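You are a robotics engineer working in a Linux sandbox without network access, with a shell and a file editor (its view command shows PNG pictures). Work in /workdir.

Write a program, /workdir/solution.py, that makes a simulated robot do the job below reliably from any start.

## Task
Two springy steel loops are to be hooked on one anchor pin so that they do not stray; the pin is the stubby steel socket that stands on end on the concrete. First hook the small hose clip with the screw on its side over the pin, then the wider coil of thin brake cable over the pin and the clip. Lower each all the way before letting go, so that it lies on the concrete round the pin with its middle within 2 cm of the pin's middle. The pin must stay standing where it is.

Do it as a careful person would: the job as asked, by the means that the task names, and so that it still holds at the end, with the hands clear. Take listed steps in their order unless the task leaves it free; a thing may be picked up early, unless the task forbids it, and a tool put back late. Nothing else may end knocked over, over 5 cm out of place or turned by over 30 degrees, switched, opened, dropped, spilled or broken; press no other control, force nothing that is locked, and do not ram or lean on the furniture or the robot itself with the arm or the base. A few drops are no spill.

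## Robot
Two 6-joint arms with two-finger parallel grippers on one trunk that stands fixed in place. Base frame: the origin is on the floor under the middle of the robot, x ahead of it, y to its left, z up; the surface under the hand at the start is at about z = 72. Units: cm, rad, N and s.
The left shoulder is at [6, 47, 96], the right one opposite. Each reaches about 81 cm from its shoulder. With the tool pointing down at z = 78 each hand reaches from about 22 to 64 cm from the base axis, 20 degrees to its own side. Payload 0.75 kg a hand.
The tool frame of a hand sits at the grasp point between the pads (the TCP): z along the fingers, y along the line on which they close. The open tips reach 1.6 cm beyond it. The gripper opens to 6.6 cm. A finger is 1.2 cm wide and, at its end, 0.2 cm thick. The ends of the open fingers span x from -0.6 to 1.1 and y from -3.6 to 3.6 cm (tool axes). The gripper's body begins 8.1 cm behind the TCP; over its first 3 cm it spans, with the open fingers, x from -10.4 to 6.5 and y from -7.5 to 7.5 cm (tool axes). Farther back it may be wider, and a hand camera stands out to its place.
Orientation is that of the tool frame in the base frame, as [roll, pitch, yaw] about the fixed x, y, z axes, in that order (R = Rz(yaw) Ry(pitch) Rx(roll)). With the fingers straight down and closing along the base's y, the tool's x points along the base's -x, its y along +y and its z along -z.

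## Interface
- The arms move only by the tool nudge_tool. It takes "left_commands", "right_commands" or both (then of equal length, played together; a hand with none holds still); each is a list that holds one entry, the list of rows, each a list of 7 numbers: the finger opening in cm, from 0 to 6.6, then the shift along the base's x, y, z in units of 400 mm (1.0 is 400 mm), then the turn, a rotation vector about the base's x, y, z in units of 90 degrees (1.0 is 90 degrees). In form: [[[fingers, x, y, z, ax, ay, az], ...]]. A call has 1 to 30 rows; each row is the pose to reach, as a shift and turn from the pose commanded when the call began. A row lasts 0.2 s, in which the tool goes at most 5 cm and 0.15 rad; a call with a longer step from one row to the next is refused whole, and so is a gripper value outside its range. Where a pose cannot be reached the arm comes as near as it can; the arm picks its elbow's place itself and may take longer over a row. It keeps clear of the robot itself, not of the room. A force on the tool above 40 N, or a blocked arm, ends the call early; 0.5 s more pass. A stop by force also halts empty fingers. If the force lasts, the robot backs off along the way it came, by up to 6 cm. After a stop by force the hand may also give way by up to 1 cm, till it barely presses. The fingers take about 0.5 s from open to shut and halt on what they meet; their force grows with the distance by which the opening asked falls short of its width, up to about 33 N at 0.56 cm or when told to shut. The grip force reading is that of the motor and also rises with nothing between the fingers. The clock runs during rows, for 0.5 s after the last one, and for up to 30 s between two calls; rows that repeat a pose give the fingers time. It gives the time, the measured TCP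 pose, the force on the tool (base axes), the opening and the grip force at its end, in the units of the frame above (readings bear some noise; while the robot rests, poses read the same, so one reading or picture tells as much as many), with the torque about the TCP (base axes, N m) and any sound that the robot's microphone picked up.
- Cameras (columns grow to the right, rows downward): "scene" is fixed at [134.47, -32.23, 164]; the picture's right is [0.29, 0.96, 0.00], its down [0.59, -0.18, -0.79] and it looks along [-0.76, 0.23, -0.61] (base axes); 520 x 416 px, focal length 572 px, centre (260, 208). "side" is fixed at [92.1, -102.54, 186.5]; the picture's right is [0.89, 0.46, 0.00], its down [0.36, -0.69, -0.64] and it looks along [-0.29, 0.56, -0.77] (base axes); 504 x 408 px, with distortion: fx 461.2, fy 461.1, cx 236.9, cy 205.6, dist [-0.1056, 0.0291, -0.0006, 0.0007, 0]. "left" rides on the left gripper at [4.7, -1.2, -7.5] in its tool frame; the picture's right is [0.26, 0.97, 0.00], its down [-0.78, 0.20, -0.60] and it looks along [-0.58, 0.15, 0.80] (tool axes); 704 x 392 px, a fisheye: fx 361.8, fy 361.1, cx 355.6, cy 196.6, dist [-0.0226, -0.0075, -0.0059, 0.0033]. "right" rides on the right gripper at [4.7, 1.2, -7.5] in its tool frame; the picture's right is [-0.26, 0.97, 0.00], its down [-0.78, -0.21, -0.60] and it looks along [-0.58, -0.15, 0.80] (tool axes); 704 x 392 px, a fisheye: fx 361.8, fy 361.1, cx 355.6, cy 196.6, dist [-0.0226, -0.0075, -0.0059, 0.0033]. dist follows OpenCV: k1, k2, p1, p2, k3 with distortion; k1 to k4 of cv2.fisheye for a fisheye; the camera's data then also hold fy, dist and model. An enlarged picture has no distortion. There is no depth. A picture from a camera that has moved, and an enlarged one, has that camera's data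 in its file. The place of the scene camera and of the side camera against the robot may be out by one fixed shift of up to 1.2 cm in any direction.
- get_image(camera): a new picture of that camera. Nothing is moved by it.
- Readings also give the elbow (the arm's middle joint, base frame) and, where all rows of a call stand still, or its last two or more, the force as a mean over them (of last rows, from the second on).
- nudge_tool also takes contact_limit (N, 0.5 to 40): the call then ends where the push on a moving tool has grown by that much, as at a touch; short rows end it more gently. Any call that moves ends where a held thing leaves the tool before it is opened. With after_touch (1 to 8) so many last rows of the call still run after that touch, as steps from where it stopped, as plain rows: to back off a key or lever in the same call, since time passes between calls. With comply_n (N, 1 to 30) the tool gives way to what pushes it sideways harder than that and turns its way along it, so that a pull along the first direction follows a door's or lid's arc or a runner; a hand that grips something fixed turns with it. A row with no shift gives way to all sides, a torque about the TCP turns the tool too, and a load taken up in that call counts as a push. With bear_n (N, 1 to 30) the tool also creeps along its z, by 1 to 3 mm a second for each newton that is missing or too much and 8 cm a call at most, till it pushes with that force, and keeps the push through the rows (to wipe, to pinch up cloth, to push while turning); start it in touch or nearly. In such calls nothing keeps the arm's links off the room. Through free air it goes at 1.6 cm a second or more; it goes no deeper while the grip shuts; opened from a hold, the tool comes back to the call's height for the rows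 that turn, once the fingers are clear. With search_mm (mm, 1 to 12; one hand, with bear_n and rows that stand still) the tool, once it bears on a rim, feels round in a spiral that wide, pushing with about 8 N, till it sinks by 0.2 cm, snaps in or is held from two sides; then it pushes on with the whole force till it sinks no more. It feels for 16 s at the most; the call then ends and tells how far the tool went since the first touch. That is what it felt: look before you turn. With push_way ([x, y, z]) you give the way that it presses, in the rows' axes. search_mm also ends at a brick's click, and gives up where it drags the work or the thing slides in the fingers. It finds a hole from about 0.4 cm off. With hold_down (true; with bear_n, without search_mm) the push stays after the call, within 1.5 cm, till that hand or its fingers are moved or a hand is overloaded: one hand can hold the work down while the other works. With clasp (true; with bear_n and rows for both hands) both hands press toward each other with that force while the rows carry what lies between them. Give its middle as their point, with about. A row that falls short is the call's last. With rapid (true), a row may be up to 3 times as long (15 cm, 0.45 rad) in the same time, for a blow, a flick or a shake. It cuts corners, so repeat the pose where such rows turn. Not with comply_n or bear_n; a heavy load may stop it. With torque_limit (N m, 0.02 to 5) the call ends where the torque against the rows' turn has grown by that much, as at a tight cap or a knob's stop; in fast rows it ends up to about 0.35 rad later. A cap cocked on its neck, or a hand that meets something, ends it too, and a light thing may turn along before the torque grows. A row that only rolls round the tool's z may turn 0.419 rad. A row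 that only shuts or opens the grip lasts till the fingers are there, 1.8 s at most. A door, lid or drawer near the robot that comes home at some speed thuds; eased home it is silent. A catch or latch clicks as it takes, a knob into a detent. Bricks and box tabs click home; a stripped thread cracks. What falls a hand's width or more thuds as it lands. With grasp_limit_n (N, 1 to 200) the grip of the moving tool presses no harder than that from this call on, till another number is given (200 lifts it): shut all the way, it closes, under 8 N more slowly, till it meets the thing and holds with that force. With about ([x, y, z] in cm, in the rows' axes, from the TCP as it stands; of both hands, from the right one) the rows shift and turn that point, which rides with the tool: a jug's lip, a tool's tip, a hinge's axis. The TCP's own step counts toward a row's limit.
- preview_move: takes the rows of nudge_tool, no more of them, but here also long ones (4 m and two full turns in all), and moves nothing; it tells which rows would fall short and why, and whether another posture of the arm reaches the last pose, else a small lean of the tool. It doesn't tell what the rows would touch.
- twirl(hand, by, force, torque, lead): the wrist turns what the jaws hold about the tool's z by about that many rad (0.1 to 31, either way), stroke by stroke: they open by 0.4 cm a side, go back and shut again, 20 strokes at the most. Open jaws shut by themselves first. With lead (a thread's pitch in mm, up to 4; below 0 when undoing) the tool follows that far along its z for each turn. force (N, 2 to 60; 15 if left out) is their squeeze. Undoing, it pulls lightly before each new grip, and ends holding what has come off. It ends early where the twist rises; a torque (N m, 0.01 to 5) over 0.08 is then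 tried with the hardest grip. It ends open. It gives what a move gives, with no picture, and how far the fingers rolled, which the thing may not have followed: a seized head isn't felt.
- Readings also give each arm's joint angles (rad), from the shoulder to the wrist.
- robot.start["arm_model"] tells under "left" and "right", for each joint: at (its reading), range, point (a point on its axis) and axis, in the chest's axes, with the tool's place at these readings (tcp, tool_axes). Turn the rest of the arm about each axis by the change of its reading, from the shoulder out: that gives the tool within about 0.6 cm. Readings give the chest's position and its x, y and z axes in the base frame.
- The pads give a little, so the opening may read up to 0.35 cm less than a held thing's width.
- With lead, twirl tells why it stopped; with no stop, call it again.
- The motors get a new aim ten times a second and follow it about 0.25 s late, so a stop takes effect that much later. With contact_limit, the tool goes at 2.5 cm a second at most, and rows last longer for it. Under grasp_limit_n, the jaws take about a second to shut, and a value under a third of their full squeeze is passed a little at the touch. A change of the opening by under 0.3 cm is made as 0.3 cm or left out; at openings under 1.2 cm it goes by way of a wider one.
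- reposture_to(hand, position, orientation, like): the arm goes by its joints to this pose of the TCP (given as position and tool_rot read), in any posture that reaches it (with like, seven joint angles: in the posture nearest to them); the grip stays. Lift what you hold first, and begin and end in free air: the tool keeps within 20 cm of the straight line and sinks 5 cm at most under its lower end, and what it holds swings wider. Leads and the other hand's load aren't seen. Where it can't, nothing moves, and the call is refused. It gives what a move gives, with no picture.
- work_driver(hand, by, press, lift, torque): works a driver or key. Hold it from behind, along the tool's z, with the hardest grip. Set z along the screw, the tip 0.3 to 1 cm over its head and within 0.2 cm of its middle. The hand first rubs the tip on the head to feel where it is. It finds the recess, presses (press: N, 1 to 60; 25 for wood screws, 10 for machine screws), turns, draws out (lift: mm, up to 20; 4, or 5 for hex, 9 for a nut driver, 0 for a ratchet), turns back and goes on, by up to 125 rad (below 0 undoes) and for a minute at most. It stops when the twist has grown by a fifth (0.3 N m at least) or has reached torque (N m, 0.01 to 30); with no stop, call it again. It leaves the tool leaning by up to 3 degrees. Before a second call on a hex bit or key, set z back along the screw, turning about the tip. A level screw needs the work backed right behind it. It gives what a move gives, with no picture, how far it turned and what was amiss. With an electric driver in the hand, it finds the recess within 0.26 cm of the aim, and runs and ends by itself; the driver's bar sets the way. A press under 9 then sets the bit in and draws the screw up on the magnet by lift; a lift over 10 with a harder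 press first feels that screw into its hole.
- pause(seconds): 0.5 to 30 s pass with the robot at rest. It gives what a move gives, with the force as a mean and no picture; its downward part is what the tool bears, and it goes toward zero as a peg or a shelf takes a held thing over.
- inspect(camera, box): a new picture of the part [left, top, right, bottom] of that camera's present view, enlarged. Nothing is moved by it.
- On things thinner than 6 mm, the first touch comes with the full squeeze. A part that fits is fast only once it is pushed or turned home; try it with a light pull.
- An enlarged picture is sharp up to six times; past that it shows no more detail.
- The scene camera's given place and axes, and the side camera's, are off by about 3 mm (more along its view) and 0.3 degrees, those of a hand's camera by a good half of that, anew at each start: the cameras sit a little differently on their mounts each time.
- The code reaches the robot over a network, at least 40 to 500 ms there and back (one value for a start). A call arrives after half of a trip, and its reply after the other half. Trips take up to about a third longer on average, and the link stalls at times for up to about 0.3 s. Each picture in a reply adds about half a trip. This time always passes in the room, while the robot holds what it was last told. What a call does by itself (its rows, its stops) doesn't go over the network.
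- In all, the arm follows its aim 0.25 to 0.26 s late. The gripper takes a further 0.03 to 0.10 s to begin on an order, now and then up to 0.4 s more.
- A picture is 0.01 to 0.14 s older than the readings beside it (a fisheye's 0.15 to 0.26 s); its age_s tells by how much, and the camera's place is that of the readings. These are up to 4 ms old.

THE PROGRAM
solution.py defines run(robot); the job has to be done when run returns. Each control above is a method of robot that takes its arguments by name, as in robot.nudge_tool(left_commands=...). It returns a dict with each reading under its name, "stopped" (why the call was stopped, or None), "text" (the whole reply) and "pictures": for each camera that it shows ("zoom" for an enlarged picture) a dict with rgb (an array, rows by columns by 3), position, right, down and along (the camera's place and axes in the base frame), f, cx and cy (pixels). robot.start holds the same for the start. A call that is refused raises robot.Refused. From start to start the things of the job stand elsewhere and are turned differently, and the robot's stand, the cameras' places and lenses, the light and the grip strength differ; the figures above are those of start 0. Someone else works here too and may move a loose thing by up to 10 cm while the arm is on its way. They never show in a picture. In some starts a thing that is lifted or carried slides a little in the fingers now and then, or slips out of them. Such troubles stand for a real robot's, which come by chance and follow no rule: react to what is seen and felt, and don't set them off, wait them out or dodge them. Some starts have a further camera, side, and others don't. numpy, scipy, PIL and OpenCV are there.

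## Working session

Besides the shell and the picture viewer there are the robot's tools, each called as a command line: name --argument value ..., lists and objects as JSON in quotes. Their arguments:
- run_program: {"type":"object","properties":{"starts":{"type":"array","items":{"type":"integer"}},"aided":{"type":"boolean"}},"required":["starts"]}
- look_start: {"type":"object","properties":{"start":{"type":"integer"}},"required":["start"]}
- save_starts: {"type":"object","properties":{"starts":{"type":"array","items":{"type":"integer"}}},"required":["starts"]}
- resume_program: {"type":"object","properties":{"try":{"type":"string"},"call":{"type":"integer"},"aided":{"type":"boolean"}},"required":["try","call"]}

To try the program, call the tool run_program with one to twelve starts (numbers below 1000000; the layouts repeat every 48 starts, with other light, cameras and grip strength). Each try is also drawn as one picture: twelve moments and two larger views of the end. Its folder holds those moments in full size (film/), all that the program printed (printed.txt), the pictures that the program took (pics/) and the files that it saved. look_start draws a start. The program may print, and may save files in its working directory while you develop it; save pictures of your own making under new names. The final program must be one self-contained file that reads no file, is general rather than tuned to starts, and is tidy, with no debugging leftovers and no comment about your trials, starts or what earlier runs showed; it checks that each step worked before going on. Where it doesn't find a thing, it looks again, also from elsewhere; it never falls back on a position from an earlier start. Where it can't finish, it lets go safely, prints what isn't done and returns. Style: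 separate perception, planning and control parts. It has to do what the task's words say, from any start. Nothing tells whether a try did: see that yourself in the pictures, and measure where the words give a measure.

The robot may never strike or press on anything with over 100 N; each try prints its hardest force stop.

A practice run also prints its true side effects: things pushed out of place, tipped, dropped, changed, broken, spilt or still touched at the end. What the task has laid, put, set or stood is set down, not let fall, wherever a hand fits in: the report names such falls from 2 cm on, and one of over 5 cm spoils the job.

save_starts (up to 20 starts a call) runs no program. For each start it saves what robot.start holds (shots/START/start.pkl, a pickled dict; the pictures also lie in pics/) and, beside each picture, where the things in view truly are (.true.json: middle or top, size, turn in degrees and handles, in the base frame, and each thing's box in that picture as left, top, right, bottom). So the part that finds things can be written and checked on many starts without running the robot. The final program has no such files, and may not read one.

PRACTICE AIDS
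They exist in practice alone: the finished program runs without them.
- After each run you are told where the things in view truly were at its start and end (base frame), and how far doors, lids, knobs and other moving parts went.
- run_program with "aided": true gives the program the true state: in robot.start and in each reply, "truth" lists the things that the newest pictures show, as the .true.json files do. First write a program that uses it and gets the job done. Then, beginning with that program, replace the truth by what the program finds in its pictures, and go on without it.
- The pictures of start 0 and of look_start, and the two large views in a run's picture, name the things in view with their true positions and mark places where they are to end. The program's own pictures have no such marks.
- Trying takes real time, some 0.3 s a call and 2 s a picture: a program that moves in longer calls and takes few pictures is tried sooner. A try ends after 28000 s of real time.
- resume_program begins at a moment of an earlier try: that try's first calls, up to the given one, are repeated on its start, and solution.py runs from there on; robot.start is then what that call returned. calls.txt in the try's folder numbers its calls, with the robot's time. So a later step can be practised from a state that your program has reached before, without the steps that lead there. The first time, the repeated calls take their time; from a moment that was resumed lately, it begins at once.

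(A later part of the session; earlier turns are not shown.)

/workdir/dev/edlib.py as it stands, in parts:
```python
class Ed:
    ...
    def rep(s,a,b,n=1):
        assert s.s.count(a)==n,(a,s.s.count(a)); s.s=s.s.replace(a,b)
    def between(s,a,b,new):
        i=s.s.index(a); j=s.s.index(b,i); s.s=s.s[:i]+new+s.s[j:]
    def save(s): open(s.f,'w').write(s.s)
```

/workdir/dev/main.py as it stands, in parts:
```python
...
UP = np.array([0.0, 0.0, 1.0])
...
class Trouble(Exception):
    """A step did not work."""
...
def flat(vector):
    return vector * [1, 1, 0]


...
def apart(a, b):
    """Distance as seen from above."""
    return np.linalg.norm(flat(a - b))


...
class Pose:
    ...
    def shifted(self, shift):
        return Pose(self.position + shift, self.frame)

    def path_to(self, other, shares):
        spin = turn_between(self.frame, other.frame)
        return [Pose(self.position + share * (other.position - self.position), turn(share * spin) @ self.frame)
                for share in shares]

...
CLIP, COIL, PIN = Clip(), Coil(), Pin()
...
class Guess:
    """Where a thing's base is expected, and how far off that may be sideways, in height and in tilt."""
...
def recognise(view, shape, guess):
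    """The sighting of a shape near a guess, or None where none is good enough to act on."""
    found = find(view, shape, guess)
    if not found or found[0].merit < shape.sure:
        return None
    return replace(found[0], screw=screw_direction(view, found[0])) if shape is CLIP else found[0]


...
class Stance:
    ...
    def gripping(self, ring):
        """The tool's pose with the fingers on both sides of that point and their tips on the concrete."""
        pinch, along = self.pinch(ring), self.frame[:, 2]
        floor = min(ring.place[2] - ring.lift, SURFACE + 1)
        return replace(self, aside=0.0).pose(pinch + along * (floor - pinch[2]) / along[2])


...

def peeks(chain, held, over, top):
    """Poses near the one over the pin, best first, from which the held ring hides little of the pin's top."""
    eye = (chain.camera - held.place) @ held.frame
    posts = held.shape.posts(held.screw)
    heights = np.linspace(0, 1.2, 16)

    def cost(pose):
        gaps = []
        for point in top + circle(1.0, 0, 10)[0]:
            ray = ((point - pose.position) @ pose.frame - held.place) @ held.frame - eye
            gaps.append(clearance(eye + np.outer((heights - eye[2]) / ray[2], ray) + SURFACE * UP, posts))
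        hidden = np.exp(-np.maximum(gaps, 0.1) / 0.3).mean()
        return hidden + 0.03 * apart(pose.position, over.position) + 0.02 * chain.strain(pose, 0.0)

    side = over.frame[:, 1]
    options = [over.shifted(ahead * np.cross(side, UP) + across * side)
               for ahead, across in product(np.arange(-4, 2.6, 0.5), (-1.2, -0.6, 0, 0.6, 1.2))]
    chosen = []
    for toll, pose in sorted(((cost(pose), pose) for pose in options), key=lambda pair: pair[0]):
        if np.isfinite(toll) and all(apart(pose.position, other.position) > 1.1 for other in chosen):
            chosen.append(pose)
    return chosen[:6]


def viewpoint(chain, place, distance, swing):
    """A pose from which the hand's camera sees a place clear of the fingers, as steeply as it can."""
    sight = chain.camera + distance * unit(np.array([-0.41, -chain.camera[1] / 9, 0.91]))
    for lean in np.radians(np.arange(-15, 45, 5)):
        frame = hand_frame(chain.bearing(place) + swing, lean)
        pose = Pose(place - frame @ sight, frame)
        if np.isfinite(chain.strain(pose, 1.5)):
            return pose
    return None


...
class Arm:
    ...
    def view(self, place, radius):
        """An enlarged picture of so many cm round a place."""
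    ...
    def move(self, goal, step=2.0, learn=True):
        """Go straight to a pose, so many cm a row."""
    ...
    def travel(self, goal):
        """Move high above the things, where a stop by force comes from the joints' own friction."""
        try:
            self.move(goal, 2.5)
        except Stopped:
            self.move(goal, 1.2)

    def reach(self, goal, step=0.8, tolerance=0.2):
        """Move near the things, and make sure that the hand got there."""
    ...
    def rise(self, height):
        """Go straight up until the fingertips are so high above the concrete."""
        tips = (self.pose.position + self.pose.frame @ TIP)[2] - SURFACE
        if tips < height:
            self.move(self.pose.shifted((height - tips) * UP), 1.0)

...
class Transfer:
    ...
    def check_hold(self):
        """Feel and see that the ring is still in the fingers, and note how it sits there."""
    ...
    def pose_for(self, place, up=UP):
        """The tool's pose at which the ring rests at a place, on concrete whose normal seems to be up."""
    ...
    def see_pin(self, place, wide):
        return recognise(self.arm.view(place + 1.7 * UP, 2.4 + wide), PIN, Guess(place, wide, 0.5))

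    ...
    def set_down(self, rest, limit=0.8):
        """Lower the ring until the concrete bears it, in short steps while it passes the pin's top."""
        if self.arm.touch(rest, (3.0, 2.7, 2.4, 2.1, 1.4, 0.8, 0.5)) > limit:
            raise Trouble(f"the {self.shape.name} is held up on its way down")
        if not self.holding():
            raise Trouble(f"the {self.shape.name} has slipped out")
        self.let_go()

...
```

```bash
cd /workdir; sed -n 800,1170p dev/main.py; cat dev/tail.py; cat dev/drop.py; cat dev/mk.sh dev/br.sh; cat dev/edlib.py
```

```text
            joints = self.chain.inverse(pose, joints)
            turning = np.abs(joints - marks) > 0.002
            way, marks = np.where(turning, np.sign(joints - marks), way), np.where(turning, joints, marks)
            driven |= turning
            mean, band = self.slack(pose)
            aim = self.chain.forward(joints + mean + way * band)[0]
            aims += aims[-1].path_to(aim, np.linspace(0, 1, aims[-1].steps_to(aim, 4.5, 0.14) + 1)[1:])
        self.send(aims[1:] + aims[-1:])
        if learn and self.adrift:
            self.aim, self.adrift = self.chain.forward(self.angles() + mean + way * band)[0], not driven.all()
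        elif learn:
            self.bias += driven * np.clip(0.6 * (self.lag() - mean - way * band), -band / 2, band / 2)

    def travel(self, goal):
        """Move high above the things, where a stop by force comes from the joints' own friction."""
        try:
            self.move(goal, 2.5)
        except Stopped:
            self.move(goal, 1.2)

    def reach(self, goal, step=0.8, tolerance=0.2):
        """Move near the things, and make sure that the hand got there."""
        for _ in range(3):
            self.move(goal, step)
            miss = np.linalg.norm(self.pose.position - goal.position)
            if miss < tolerance:
                return
        if miss > 0.4 + tolerance:
            raise Trouble(f"the {self.side} hand stays {miss:.1f} cm off its aim")

    def touch(self, goal, heights):
        """Step down through heights above a pose until the hand is held up; gives the height at which it is."""
        reached = [np.inf, self.pose.position[2] - goal.position[2]]
        for height in (*heights, *np.arange(0.25, -3.1, -0.25)):
            self.move(goal.shifted(height * UP), 0.5, learn=False)
            reached.append(self.pose.position[2] - goal.position[2])
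            if reached[-1] - height > 0.5 and reached[-3] - reached[-1] < 0.2:
                self.send([self.ease()])
                return reached[-1]
        raise Trouble("the hand does not meet the concrete")

    def rise(self, height):
        """Go straight up until the fingertips are so high above the concrete."""
        tips = (self.pose.position + self.pose.frame @ TIP)[2] - SURFACE
        if tips < height:
            self.move(self.pose.shifted((height - tips) * UP), 1.0)

    def fingers(self, opening, **options):
        self.opening = float(min(opening, 6.6))
        self.send([self.aim] * 4, **options)

    def parking(self):
        outward = np.sign(self.chain.shoulder[1])
        return Pose(np.array([32, 33 * outward, SURFACE + 23]), hand_frame(-0.5 * outward, 0))

    def begin(self):
        """Park by the joints, which also makes the arm's aim known exactly."""
        pose = self.parking()
        try:
            self.read(self.robot.reposture_to(
                hand=self.side, position=pose.position.tolist(), like=self.joints.tolist(),
                orientation=Rotation.from_matrix(pose.frame).as_euler("xyz").tolist()))
            self.aim, self.adrift = pose, False
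        except self.robot.Refused:
            self.park()

    def park(self):
        if np.linalg.norm(self.pose.position - self.parking().position) > 3:
            self.rise(7)
            self.travel(self.parking())


class Transfer:
    """Carries out one plan: picks a ring up, brings it to its goal and sets it down."""
    CARRY = 4.0  # height of the ring's underside on the way: above the pin, and no higher than it must be

    def __init__(self, arm, plan):
        self.arm, self.plan, self.shape = arm, plan, plan.ring.shape
        self.place = plan.ring.place  # where the ring was last known to be
        self.taken_at = None  # the tool's pose when it gripped
        self.gripped = self.held = None  # the ring in the tool frame: as it was gripped, and as it was last seen

    def run(self):
        plan = self.plan
        stage = plan.pick.gripping(plan.ring)
        try:
            self.pick()
            stage = plan.drop.pose(plan.goal)
            self.carry()
            self.set_down(self.line_up() if plan.on_pin else self.pose_for(plan.goal))
        except Trouble:
            if self.held is None or self.holding():
                self.arm.chain.shunned.append(stage)
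            self.back_out()
            raise

    def holding(self):
        low, high = self.shape.held_width
        return self.arm.opening == 0 and low < self.arm.width < high

    def in_hand(self, ring):
        return self.arm.pose.position + self.arm.pose.frame @ ring.place

    def leaned(self, stance, pose_of):
        """The stance, leaning a little more where its pose turns out to need that."""
        for extra in np.radians(range(8)):
            option = replace(stance, lean=stance.lean + extra)
            if np.isfinite(self.arm.chain.strain(pose_of(option), 0.4)):
                return option
        raise Trouble(f"the {self.arm.side} hand cannot reach")

    def see_ring(self, place, wide, high):
        view = self.arm.view(place, self.shape.radius + 0.8 + wide)
        guess = Guess(place, wide, high, 0.08)
        ring = None if self.plan.ring.lift else recognise(view, self.shape, guess)
        ring = ring or recognise(view, self.shape, guess.loosened())
        if ring is None or apart(ring.place, place) > 1.2 + 1.1 * wide:
            raise Trouble(f"the {self.shape.name} is not where it was")
        self.place = ring.place
        return ring

    def pick(self):
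        arm, shape, ring, stance = self.arm, self.shape, self.plan.ring, self.plan.pick
        back = -(1.5 + 4 * np.tan(stance.lean)) * heading(stance.yaw)
        arm.opening = stance.opening
        arm.travel(stance.gripping(ring).shifted(back + 8 * UP))
        arm.move(stance.gripping(ring).shifted(back + 4.2 * UP), 1.0)
        ring = self.see_ring(ring.place, 1.5, 0.6)
        stance = self.leaned(stance, lambda option: option.gripping(ring))
        if shape is CLIP:
            stance = replace(stance, aside=across_clip(ring, stance.yaw)[0])
        arm.reach(stance.gripping(ring).shifted(3.6 * UP), tolerance=0.3)
        arm.reach(stance.gripping(ring).shifted((1.9 + ring.lift) * UP), tolerance=0.3)
        ring = self.see_ring(ring.place, 0.5, 0.4)
        grip = stance.gripping(ring)
        arm.reach(grip.shifted((1.5 + ring.lift) * UP))
        if arm.touch(grip, (1.0, 0.5)) > 0.85:
            raise Trouble(f"a finger came down on something beside the {shape.name}")

        self.taken_at = Pose(arm.pose.position, grip.frame)
        arm.fingers(0, grasp_limit_n=shape.squeeze)
        if not self.holding():
            raise Trouble(f"the fingers missed the {shape.name}")
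        self.gripped = self.held = replace(ring, place=(ring.place - grip.position) @ grip.frame)
        self.plan.drop = replace(self.plan.drop, lean=stance.lean)
        self.plan.goal = flat(self.plan.goal) + (self.taken_at.position - stance.pose(0 * UP).position)[2] * UP
        arm.move(self.taken_at.shifted((self.CARRY - 1) * UP), 0.7)
        self.check_hold()

    def check_hold(self):
        """Feel and see that the ring is still in the fingers, and note how it sits there."""
        if not self.holding():
            raise Trouble(f"the {self.shape.name} has slipped out")
        pose, ring = self.arm.pose, self.see_ring(self.in_hand(self.gripped), 0.8, 0.4)
        self.held = replace(ring, place=(ring.place - pose.position) @ pose.frame,
                            frame=pose.frame.T @ turn_onto(UP, ring.axis))
        if self.plan.on_pin and ring.slope > 1.6 * ASKEW and not self.plan.ring.lift:
            raise Trouble(f"the {self.shape.name} sits askew in the fingers")

    def pose_for(self, place, up=UP):
        """The tool's pose at which the ring rests at a place, on concrete whose normal seems to be up."""
        underside = self.held.place + circle(self.shape.radius, 0, 24)[0] @ self.held.frame.T
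        middle = self.held.place + self.held.axis * self.shape.height / 2

        def resting(stance):
            level = turn_onto(up, UP) @ stance.frame
            lowest = (np.vstack([underside, TIP]) @ level[2]).min()
            return Pose(place + stance.offset - flat(level @ middle) - lowest * UP, stance.frame)

        return resting(self.leaned(self.plan.drop, resting))

    def carry(self):
        """Bring the ring near its goal, but not yet over the pin."""
        arm, plan = self.arm, self.plan
        over = self.pose_for(plan.goal).shifted(self.CARRY * UP)
        way = apart(plan.ring.place, plan.goal)
        share = min(1.0, (self.shape.radius + 4) / max(way, 0.1)) if plan.on_pin else 0.0
        lifted = Pose(flat(arm.pose.position) + over.position[2] * UP, self.taken_at.frame)
        arm.move(lifted, 0.7)
        arm.reach(over.path_to(lifted, [share])[0], 1.5, 0.4)
        self.check_hold()

    def see_pin(self, place, wide):
        return recognise(self.arm.view(place + 1.7 * UP, 2.4 + wide), PIN, Guess(place, wide, 0.5))

    def line_up(self):
        """See the pin and the ring with the same camera and centre the ring; gives the pose to lower it to."""
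        arm, goal = self.arm, self.plan.goal
        over = self.pose_for(goal).shifted(self.CARRY * UP)
        for pose in peeks(arm.chain, self.held, over, goal + PIN.height * UP):
            arm.reach(pose, 0.8, 0.4)
            pin = self.see_pin(goal, 1.4)
            if pin:
                break
        else:
            raise Trouble("the pin is not where it was")
        arm.reach(self.pose_for(pin.place, pin.axis).shifted(3.8 * UP), 0.6, 0.3)
        pin = self.see_pin(pin.place, 0.7) or pin
        self.check_hold()
        rest = self.pose_for(pin.place, pin.axis)
        arm.reach(rest.shifted(3.4 * UP), 0.5)
        return rest

    def set_down(self, rest, limit=0.8):
        """Lower the ring until the concrete bears it, in short steps while it passes the pin's top."""
        if self.arm.touch(rest, (3.0, 2.7, 2.4, 2.1, 1.4, 0.8, 0.5)) > limit:
            raise Trouble(f"the {self.shape.name} is held up on its way down")
        if not self.holding():
            raise Trouble(f"the {self.shape.name} has slipped out")
        self.let_go()

    def let_go(self):
        if self.held:
            self.place = self.in_hand(self.held)
        self.arm.fingers(max(1.4, self.arm.width + self.shape.release))
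        self.arm.rise(7)

    def back_out(self):
        """Put a ring that is still held back where it was taken, and lift the hand clear."""
        try:
            if self.held and self.holding():
                self.arm.rise(self.CARRY)
                self.arm.reach(self.taken_at.shifted(self.CARRY * UP), 1.0, 0.4)
                self.set_down(self.taken_at, limit=np.inf)
        finally:
            if self.arm.opening == 0:
                self.let_go()
            self.arm.rise(7)


# ---------------------------------------------------------------------------------------- the job

class Scene:
    """What has been seen where, and the looking that keeps it up to date."""

    def __init__(self, arms):
        self.arms = arms
        self.things = {}  # the last sighting of each shape
        self.fresh = set()  # shapes that have been seen since anything was touched
        self.tiles = {}  # wide pictures taken since then
        self.fallen = set()  # rings that may not lie flat

    def stale(self):
        self.fresh.clear()
        self.tiles.clear()

    def others(self, shape):
        return [thing for thing in self.things.values() if thing.shape is not shape]

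    def take(self, side):
        """One arm, with the other out of its way."""
        for arm in self.arms.values():
            if arm.side != side:
                arm.park()
        return self.arms[side]

    def face(self, place, distance, swing):
        """Bring the nearer hand's camera to look at a place; None where it cannot."""
        arm = min(self.arms.values(), key=lambda arm: apart(place, arm.chain.shoulder))
        pose = viewpoint(arm.chain, on_concrete(place), distance, swing)
        if pose is None:
            return None
        self.take(arm.side).rise(6)
        arm.opening = 6.6
        arm.travel(pose)
        return arm

    def look_closely(self, shape, place, swing):
        """Look for a thing at a place, and for those that were last seen next to it."""
        arm = self.face(place, 20, swing)
        if arm is None:
            return False

        def sight(shape, place):
            place = on_concrete(place)
            view = arm.view(place + UP, shape.radius + 3.5)
            return (recognise_fallen if shape in self.fallen else recognise)(view, shape, Guess(place, 2, 1))

        thing = sight(shape, place)
        if thing is None:
            return False
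        near = [sight(other.shape, other.place) for other in self.others(shape) if apart(other.place, place) < 8]
        group = [seen for seen in [thing] + near if seen]
        level = turn_onto(next((seen.axis for seen in group if not seen.lift), UP), UP)
        for seen in group:
            seen.place = arm.pose.position + level @ (seen.place - arm.pose.position)
            seen.frame = level @ seen.frame
            seen.place = on_concrete(seen.place) + seen.lift * UP
            self.things[seen.shape] = seen
            self.fresh.add(seen.shape)
        return True

    def search(self, shape, spot, swing, least):
        """Take a wide picture of a spot, and follow up what might be the thing."""
        key = (*spot, swing)
        if key not in self.tiles:
            arm = self.face(spot, 34, swing)
            self.tiles[key] = arm and arm.view(spot, 12)
        leads = find(self.tiles[key], shape, Guess(spot, 8, 1.2)) if self.tiles[key] else []
        return any(self.look_closely(shape, lead.place, swing) for lead in leads[:2] if lead.merit > least)

    def locate(self, shape):
        if shape in self.fresh:
            return self.things[shape]
        last = self.things.get(shape)
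        if last and self.look_closely(shape, last.place, 0.0):
            return self.things[shape]
        if last:
            self.tiles.clear()
        for swing, shift, share in ((0.0, 0, 1.0), (0.5, 7, 0.8), (-0.5, -7, 0.65)):
            spots = search_spots(shift)
            if last:
                spots = sorted(spots + [last.place], key=lambda spot: apart(spot, last.place))
            else:
                spots.sort(key=lambda spot: ((*spot, swing) not in self.tiles, spot[0] > 55, spot[1] < 0))
            if any(self.search(shape, spot, swing, share * shape.faint) for spot in spots):
                return self.things[shape]
        raise LookupError(f"the {shape.name} was not found")


def hook_rings(arms, lowered):
    """Hook the rings in their order. Those that have been set down round the pin are kept in lowered."""
    scene = Scene(arms)
    chains = {side: arm.chain for side, arm in arms.items()}
    for shape in (PIN, CLIP, COIL):
        scene.locate(shape)
    for _ in range(18):
        scene.locate(PIN)
        for shape in (CLIP, COIL):
            ring = scene.locate(shape)
            beneath = [scene.things[CLIP]] if shape is COIL else []
            if shape not in lowered or not lies_round(ring, scene.things[PIN], beneath):
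                break
        else:
            return
        lowered.discard(shape)
        plan = plan_transfer(chains, ring, scene.things[PIN], scene.others(shape))
        transfer = Transfer(scene.take(plan.side), plan)
        try:
            transfer.run()
            scene.fallen.discard(shape)
            if plan.on_pin:
                lowered.add(shape)
        except Trouble as trouble:
            scene.fallen.add(shape)
            print(f"Trying the {shape.name} again: {trouble}")
        ring.place = on_concrete(transfer.place)
        scene.stale()
    raise Trouble("too many attempts")


def run(robot):
    arms = {side: Arm(robot, side) for side in ("left", "right")}
    lowered = set()
    try:
        for arm in arms.values():
            arm.begin()
        hook_rings(arms, lowered)
        print("Both loops lie round the pin.")
    except (Trouble, LookupError, robot.Refused) as trouble:
        missing = " and ".join(shape.name for shape in (CLIP, COIL) if shape not in lowered)
        print(f"Not done: {trouble}. Not hooked: {missing or 'nothing, but the result is unchecked'}.")
    for arm in arms.values():
        try:
            arm.park()
        except Trouble as trouble:
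            print(f"The {arm.side} hand could not be parked: {trouble}")


# ======== development logging ========
import pickle as _pk, builtins as _b, time as _t
np.set_printoptions(precision=2, suppress=True, linewidth=220)
_f = open('notes.txt', 'w'); _T = {}; _S = {'n': 0, 'k': 0}; _fits = []
_NAMES = {'hose clip': 'hose clip', 'coil of brake cable': 'coiled brake cable', 'pin': 'socket'}
def _log(*a): _f.write('%3d ' % _S['n'] + ' '.join(map(str, a)) + '\n'); _f.flush()
def print(*a): _log('PRINT', *a); _b.print(*a)
class _Robot:
    def __init__(s, r): s.r = r; s.start = r.start; s.Refused = r.Refused
    def __getattr__(s, n):
        def call(**k):
            _S['n'] += 1; rep = getattr(s.r, n)(**k)
            for t in rep.get('truth') or []:
                if 'centre' in t: _T[t['name']] = t
            if rep.get('stopped'): _log('STOPPED', rep['stopped'])
            for l in rep['text'].split('\n'):
                if 'out of reach' in l or 'sound' in l or 'heard' in l: _log('TEXT', l)
            if 'left_position' in rep: _S['last'] = rep
            return rep
        return call
_vi = View.__init__
def _init(s, p): _vi(s, p); s.pic = p; s.n = _S['n']
View.__init__ = _init
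_find = find
def find(view, shape, guess):
    F = _find(view, shape, guess); t = _T.get(_NAMES[shape.name]); tr = ''
    if t and F: tr = 'true err %s tilt %s' % (F[0].place + F[0].axis * t['size'][2] / 2 - t['centre'], t['tilt'])
    _log('  find', shape.name, 'g', guess.place, guess.wide, '->', [round(float(s.merit), 2) for s in F], *((F[0].place - guess.place, np.degrees(F[0].axis[:2]).round()) if F else ()), tr, 'P' if guess.tilt > .3 else '')
    if guess.tilt > .3 and not (F and F[0].lift): return F
    im = (255 * (view.pic['rgb'][..., ::-1] / 255.) ** 0.7).astype(np.uint8).copy()
    for s, col in zip(F[::-1], [(255, 0, 0), (255, 0, 0), (0, 255, 0) if F and F[0].merit > shape.sure else (0, 0, 255)][-len(F):]):
        for u in view.project(s.place + shape.outline((view.position - s.place) @ s.frame)[0] @ s.frame.T)[::2]:
            if np.abs(u).max() < 3000: cv2.circle(im, (int(u[0]), int(u[1])), 2, col, -1)
    cv2.putText(im, '%d %s %.2f' % (view.n, shape.name[:4], F[0].merit if F else 0), (5, 36), 0, 1.3, (0, 255, 255), 3)
    _S['k'] += 1; cv2.imwrite('fit%03d.jpg' % _S['k'], im)
    _fits.append(dict(n=view.n, shape=shape.name, guess=vars(guess), pic=view.pic, truth=t, merit=F[0].merit if F else 0, place=F[0].place if F else None))
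    return F
_mv = Arm.move
def _move(s, goal, step=2.0, learn=True):
    try: _mv(s, goal, step, learn)
    finally:
        r = _S['last']; _log(s.side[0], 'to', goal.position, 'err', s.pose.position - goal.position, np.degrees(turn_between(goal.frame, s.pose.frame)).round(1), 'q', s.joints[[1, 3, 5]], 'F', r[s.side + '_wrist_force'], 'w', s.width, 'ADRIFT' if s.adrift else '')
Arm.move = _move
def _wrap(c, n):
    f = getattr(c, n)
    def g(s, *a, **k):
        _log('>', n, *[getattr(x, 'name', '') for x in a]); r = f(s, *a, **k)
        if n == 'touch': _log('  touch', round(r, 2))
        if n == 'fingers': _log('  width', s.width, _S['last'][s.side + '_gripper_force'])
        if n == 'check_hold': _log('  held', s.held.place, np.degrees((s.arm.pose.frame @ s.held.axis)[:2]).round())
        return r
    setattr(c, n, g)
for _c, _ns in ((Arm, 'touch fingers begin'), (Transfer, 'pick carry line_up set_down back_out check_hold'), (Scene, 'look_closely')):
    for _n in _ns.split(): _wrap(_c, _n)
_pt = plan_transfer
def plan_transfer(*a, **k):
    p = _pt(*a, **k); _log('PLAN', p.ring.shape.name, p.side, 'pin' if p.on_pin else 'RELAY', p.goal, 'lean', np.degrees(p.pick.lean).round(), 'yaws', np.degrees([p.pick.yaw, p.drop.yaw]).round(), 'aside', round(p.pick.aside, 2), 'open', p.pick.opening, 'lift', round(p.ring.lift, 1), 'off', p.drop.offset, 'cost', round(p.cost, 1), 'screw', np.degrees(p.ring.screw).round()); return p
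_lr = lies_round
def lies_round(ring, pin, others):
    r = _lr(ring, pin, others); _log('CHECK', ring.shape.name, r, ring.place - pin.place, 'gap', [round(posts_gap(ring.posts(), o.posts()), 2) for o in others]); return r
_run = run
def run(robot):
    t = _t.time()
    try: _run(_Robot(robot))
    finally: _log('END real %.0f' % (_t.time() - t)); _pk.dump(_fits, open('fits.pkl', 'wb'))

# ======== development: drop each ring once near the pin ========
_lu = Transfer.line_up; _D = {}
def _drop(s):
    rest = _lu(s); n = _D.get(s.shape.name, 0); _D[s.shape.name] = n + 1
    if n >= DROPS: return rest
    rng = np.random.default_rng(int(abs(rest.position[0] * 1000)) + n)
    r = rng.uniform(1.3, 3.0) if s.shape is CLIP else rng.uniform(0.8, 4.8)
    off = r * heading(rng.uniform(0, 6.28)); _log('PRINT dropping at', off)
    s.arm.reach(rest.shifted(off + 4 * UP), 0.8, 0.5); s.let_go()
    s.arm.opening = 1.0
    raise Trouble('test drop')
Transfer.line_up = _drop
DROPS = 2
#!/bin/bash
cd /workdir; cat dev/main.py dev/tail.py $1 > solution.py; python -c "import ast;ast.parse(open('solution.py').read())"
#!/bin/bash
# brief: br.sh RUNNO [pattern]
for d in /workdir/runs/$1_start*; do echo "== $(basename $d)"; grep -E "${2:-PLAN|CHECK|PRINT|STOPPED|TEXT|  touch|END}" $d/notes.txt | cut -c1-150 | sed 's/coil of brake cable/coil/g; s/; the commanded pose.*//; s/np.float64//'; done
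class Ed:
    def __init__(s,f='main.py'): s.f=f; s.s=open(f).read()
    def rep(s,a,b,n=1):
        assert s.s.count(a)==n,(a,s.s.count(a)); s.s=s.s.replace(a,b)
    def between(s,a,b,new):
        i=s.s.index(a); j=s.s.index(b,i); s.s=s.s[:i]+new+s.s[j:]
    def save(s): open(s.f,'w').write(s.s)
```

```bash
cd /workdir/dev; cp main.py main_v2.py; cat > e.py <<'EOF'
from edlib import Ed
e=Ed()
e.between('def peeks(','def viewpoint(','')
e.rep('''        self.taken_at = None  # the tool's pose when it gripped
''','''        self.pin = None  # the pin as the hand sees it from right above
        self.taken_at = None  # the tool's pose when it gripped
''')
e.rep('''        plan = self.plan
        stage = plan.pick.gripping(plan.ring)
        try:
            self.pick()
''','''        plan = self.plan
        stage = plan.drop.pose(plan.goal)
        try:
            if plan.on_pin:
                self.survey()
            stage = plan.pick.gripping(plan.ring)
            self.pick()
''')
e.rep('''    def pick(self):
''','''    def see_pin(self, place, wide, high):
        return recognise(self.arm.view(place + 1.7 * UP, 2.4 + wide), PIN, Guess(place, wide, high))

    def short_of_pin(self, start, over):
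        """The pose between these two up to which the ring is well clear of the pin."""
        way = max(apart(self.plan.ring.place, self.plan.goal), 0.1)
        return over.path_to(start, [min(1.0, (self.shape.radius + 4) / way)])[0]

    def survey(self):
        """See the pin with the empty hand in the posture for hooking: the readings' errors are then alike."""
        arm, plan = self.arm, self.plan
        start, over = (pose.shifted((self.CARRY + 1) * UP)
                       for pose in (plan.pick.gripping(plan.ring), plan.drop.pose(plan.goal)))
        arm.opening = 6.6 if self.shape is CLIP else 1.6
        arm.travel(self.short_of_pin(start, over).shifted(2 * UP))
        arm.reach(over, 1.2, 0.4)
        self.pin = self.see_pin(plan.goal, 1.4, 0.8)
        if self.pin is None:
            raise Trouble("the pin is not where it was")
        arm.rise(8)

    def pick(self):
''')
e.between('''        way = apart(plan.ring.place, plan.goal)
        share''','''    def set_down(''','''        lifted = Pose(flat(arm.pose.position) + over.position[2] * UP, self.taken_at.frame)
        arm.move(lifted, 0.7)
        arm.reach(self.short_of_pin(lifted, over) if plan.on_pin else over, 1.5, 0.4)
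        self.check_hold()

    def line_up(self):
        """Centre the ring over the pin and look at both once more; gives the pose to lower it to."""
        arm, pin = self.arm, self.pin
        arm.reach(self.pose_for(pin.place, pin.axis).shifted(self.CARRY * UP), 1.2, 0.3)
        pin = self.see_pin(pin.place, 0.7, 0.4) or pin  # the ring may hide it
        self.check_hold()
        rest = self.pose_for(pin.place, pin.axis)
        arm.reach(rest.shifted(3.4 * UP), 0.5)
        return rest

''')
e.save()
e=Ed('tail.py')
e.rep("'pick carry line_up","'survey pick carry line_up")
e.save()
EOF
python e.py && ./mk.sh && grep -n "def carry" -A12 main.py
```

```text
972:    def carry(self):
973-        """Bring the ring near its goal, but not yet over the pin."""
974-        arm, plan = self.arm, self.plan
975-        over = self.pose_for(plan.goal).shifted(self.CARRY * UP)
976-        lifted = Pose(flat(arm.pose.position) + over.position[2] * UP, self.taken_at.frame)
977-        arm.move(lifted, 0.7)
978-        arm.reach(self.short_of_pin(lifted, over) if plan.on_pin else over, 1.5, 0.4)
979-        self.check_hold()
980-
981-    def line_up(self):
982-        """Centre the ring over the pin and look at both once more; gives the pose to lower it to."""
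983-        arm, pin = self.arm, self.pin
984-        arm.reach(self.pose_for(pin.place, pin.axis).shifted(self.CARRY * UP), 1.2, 0.3)
```

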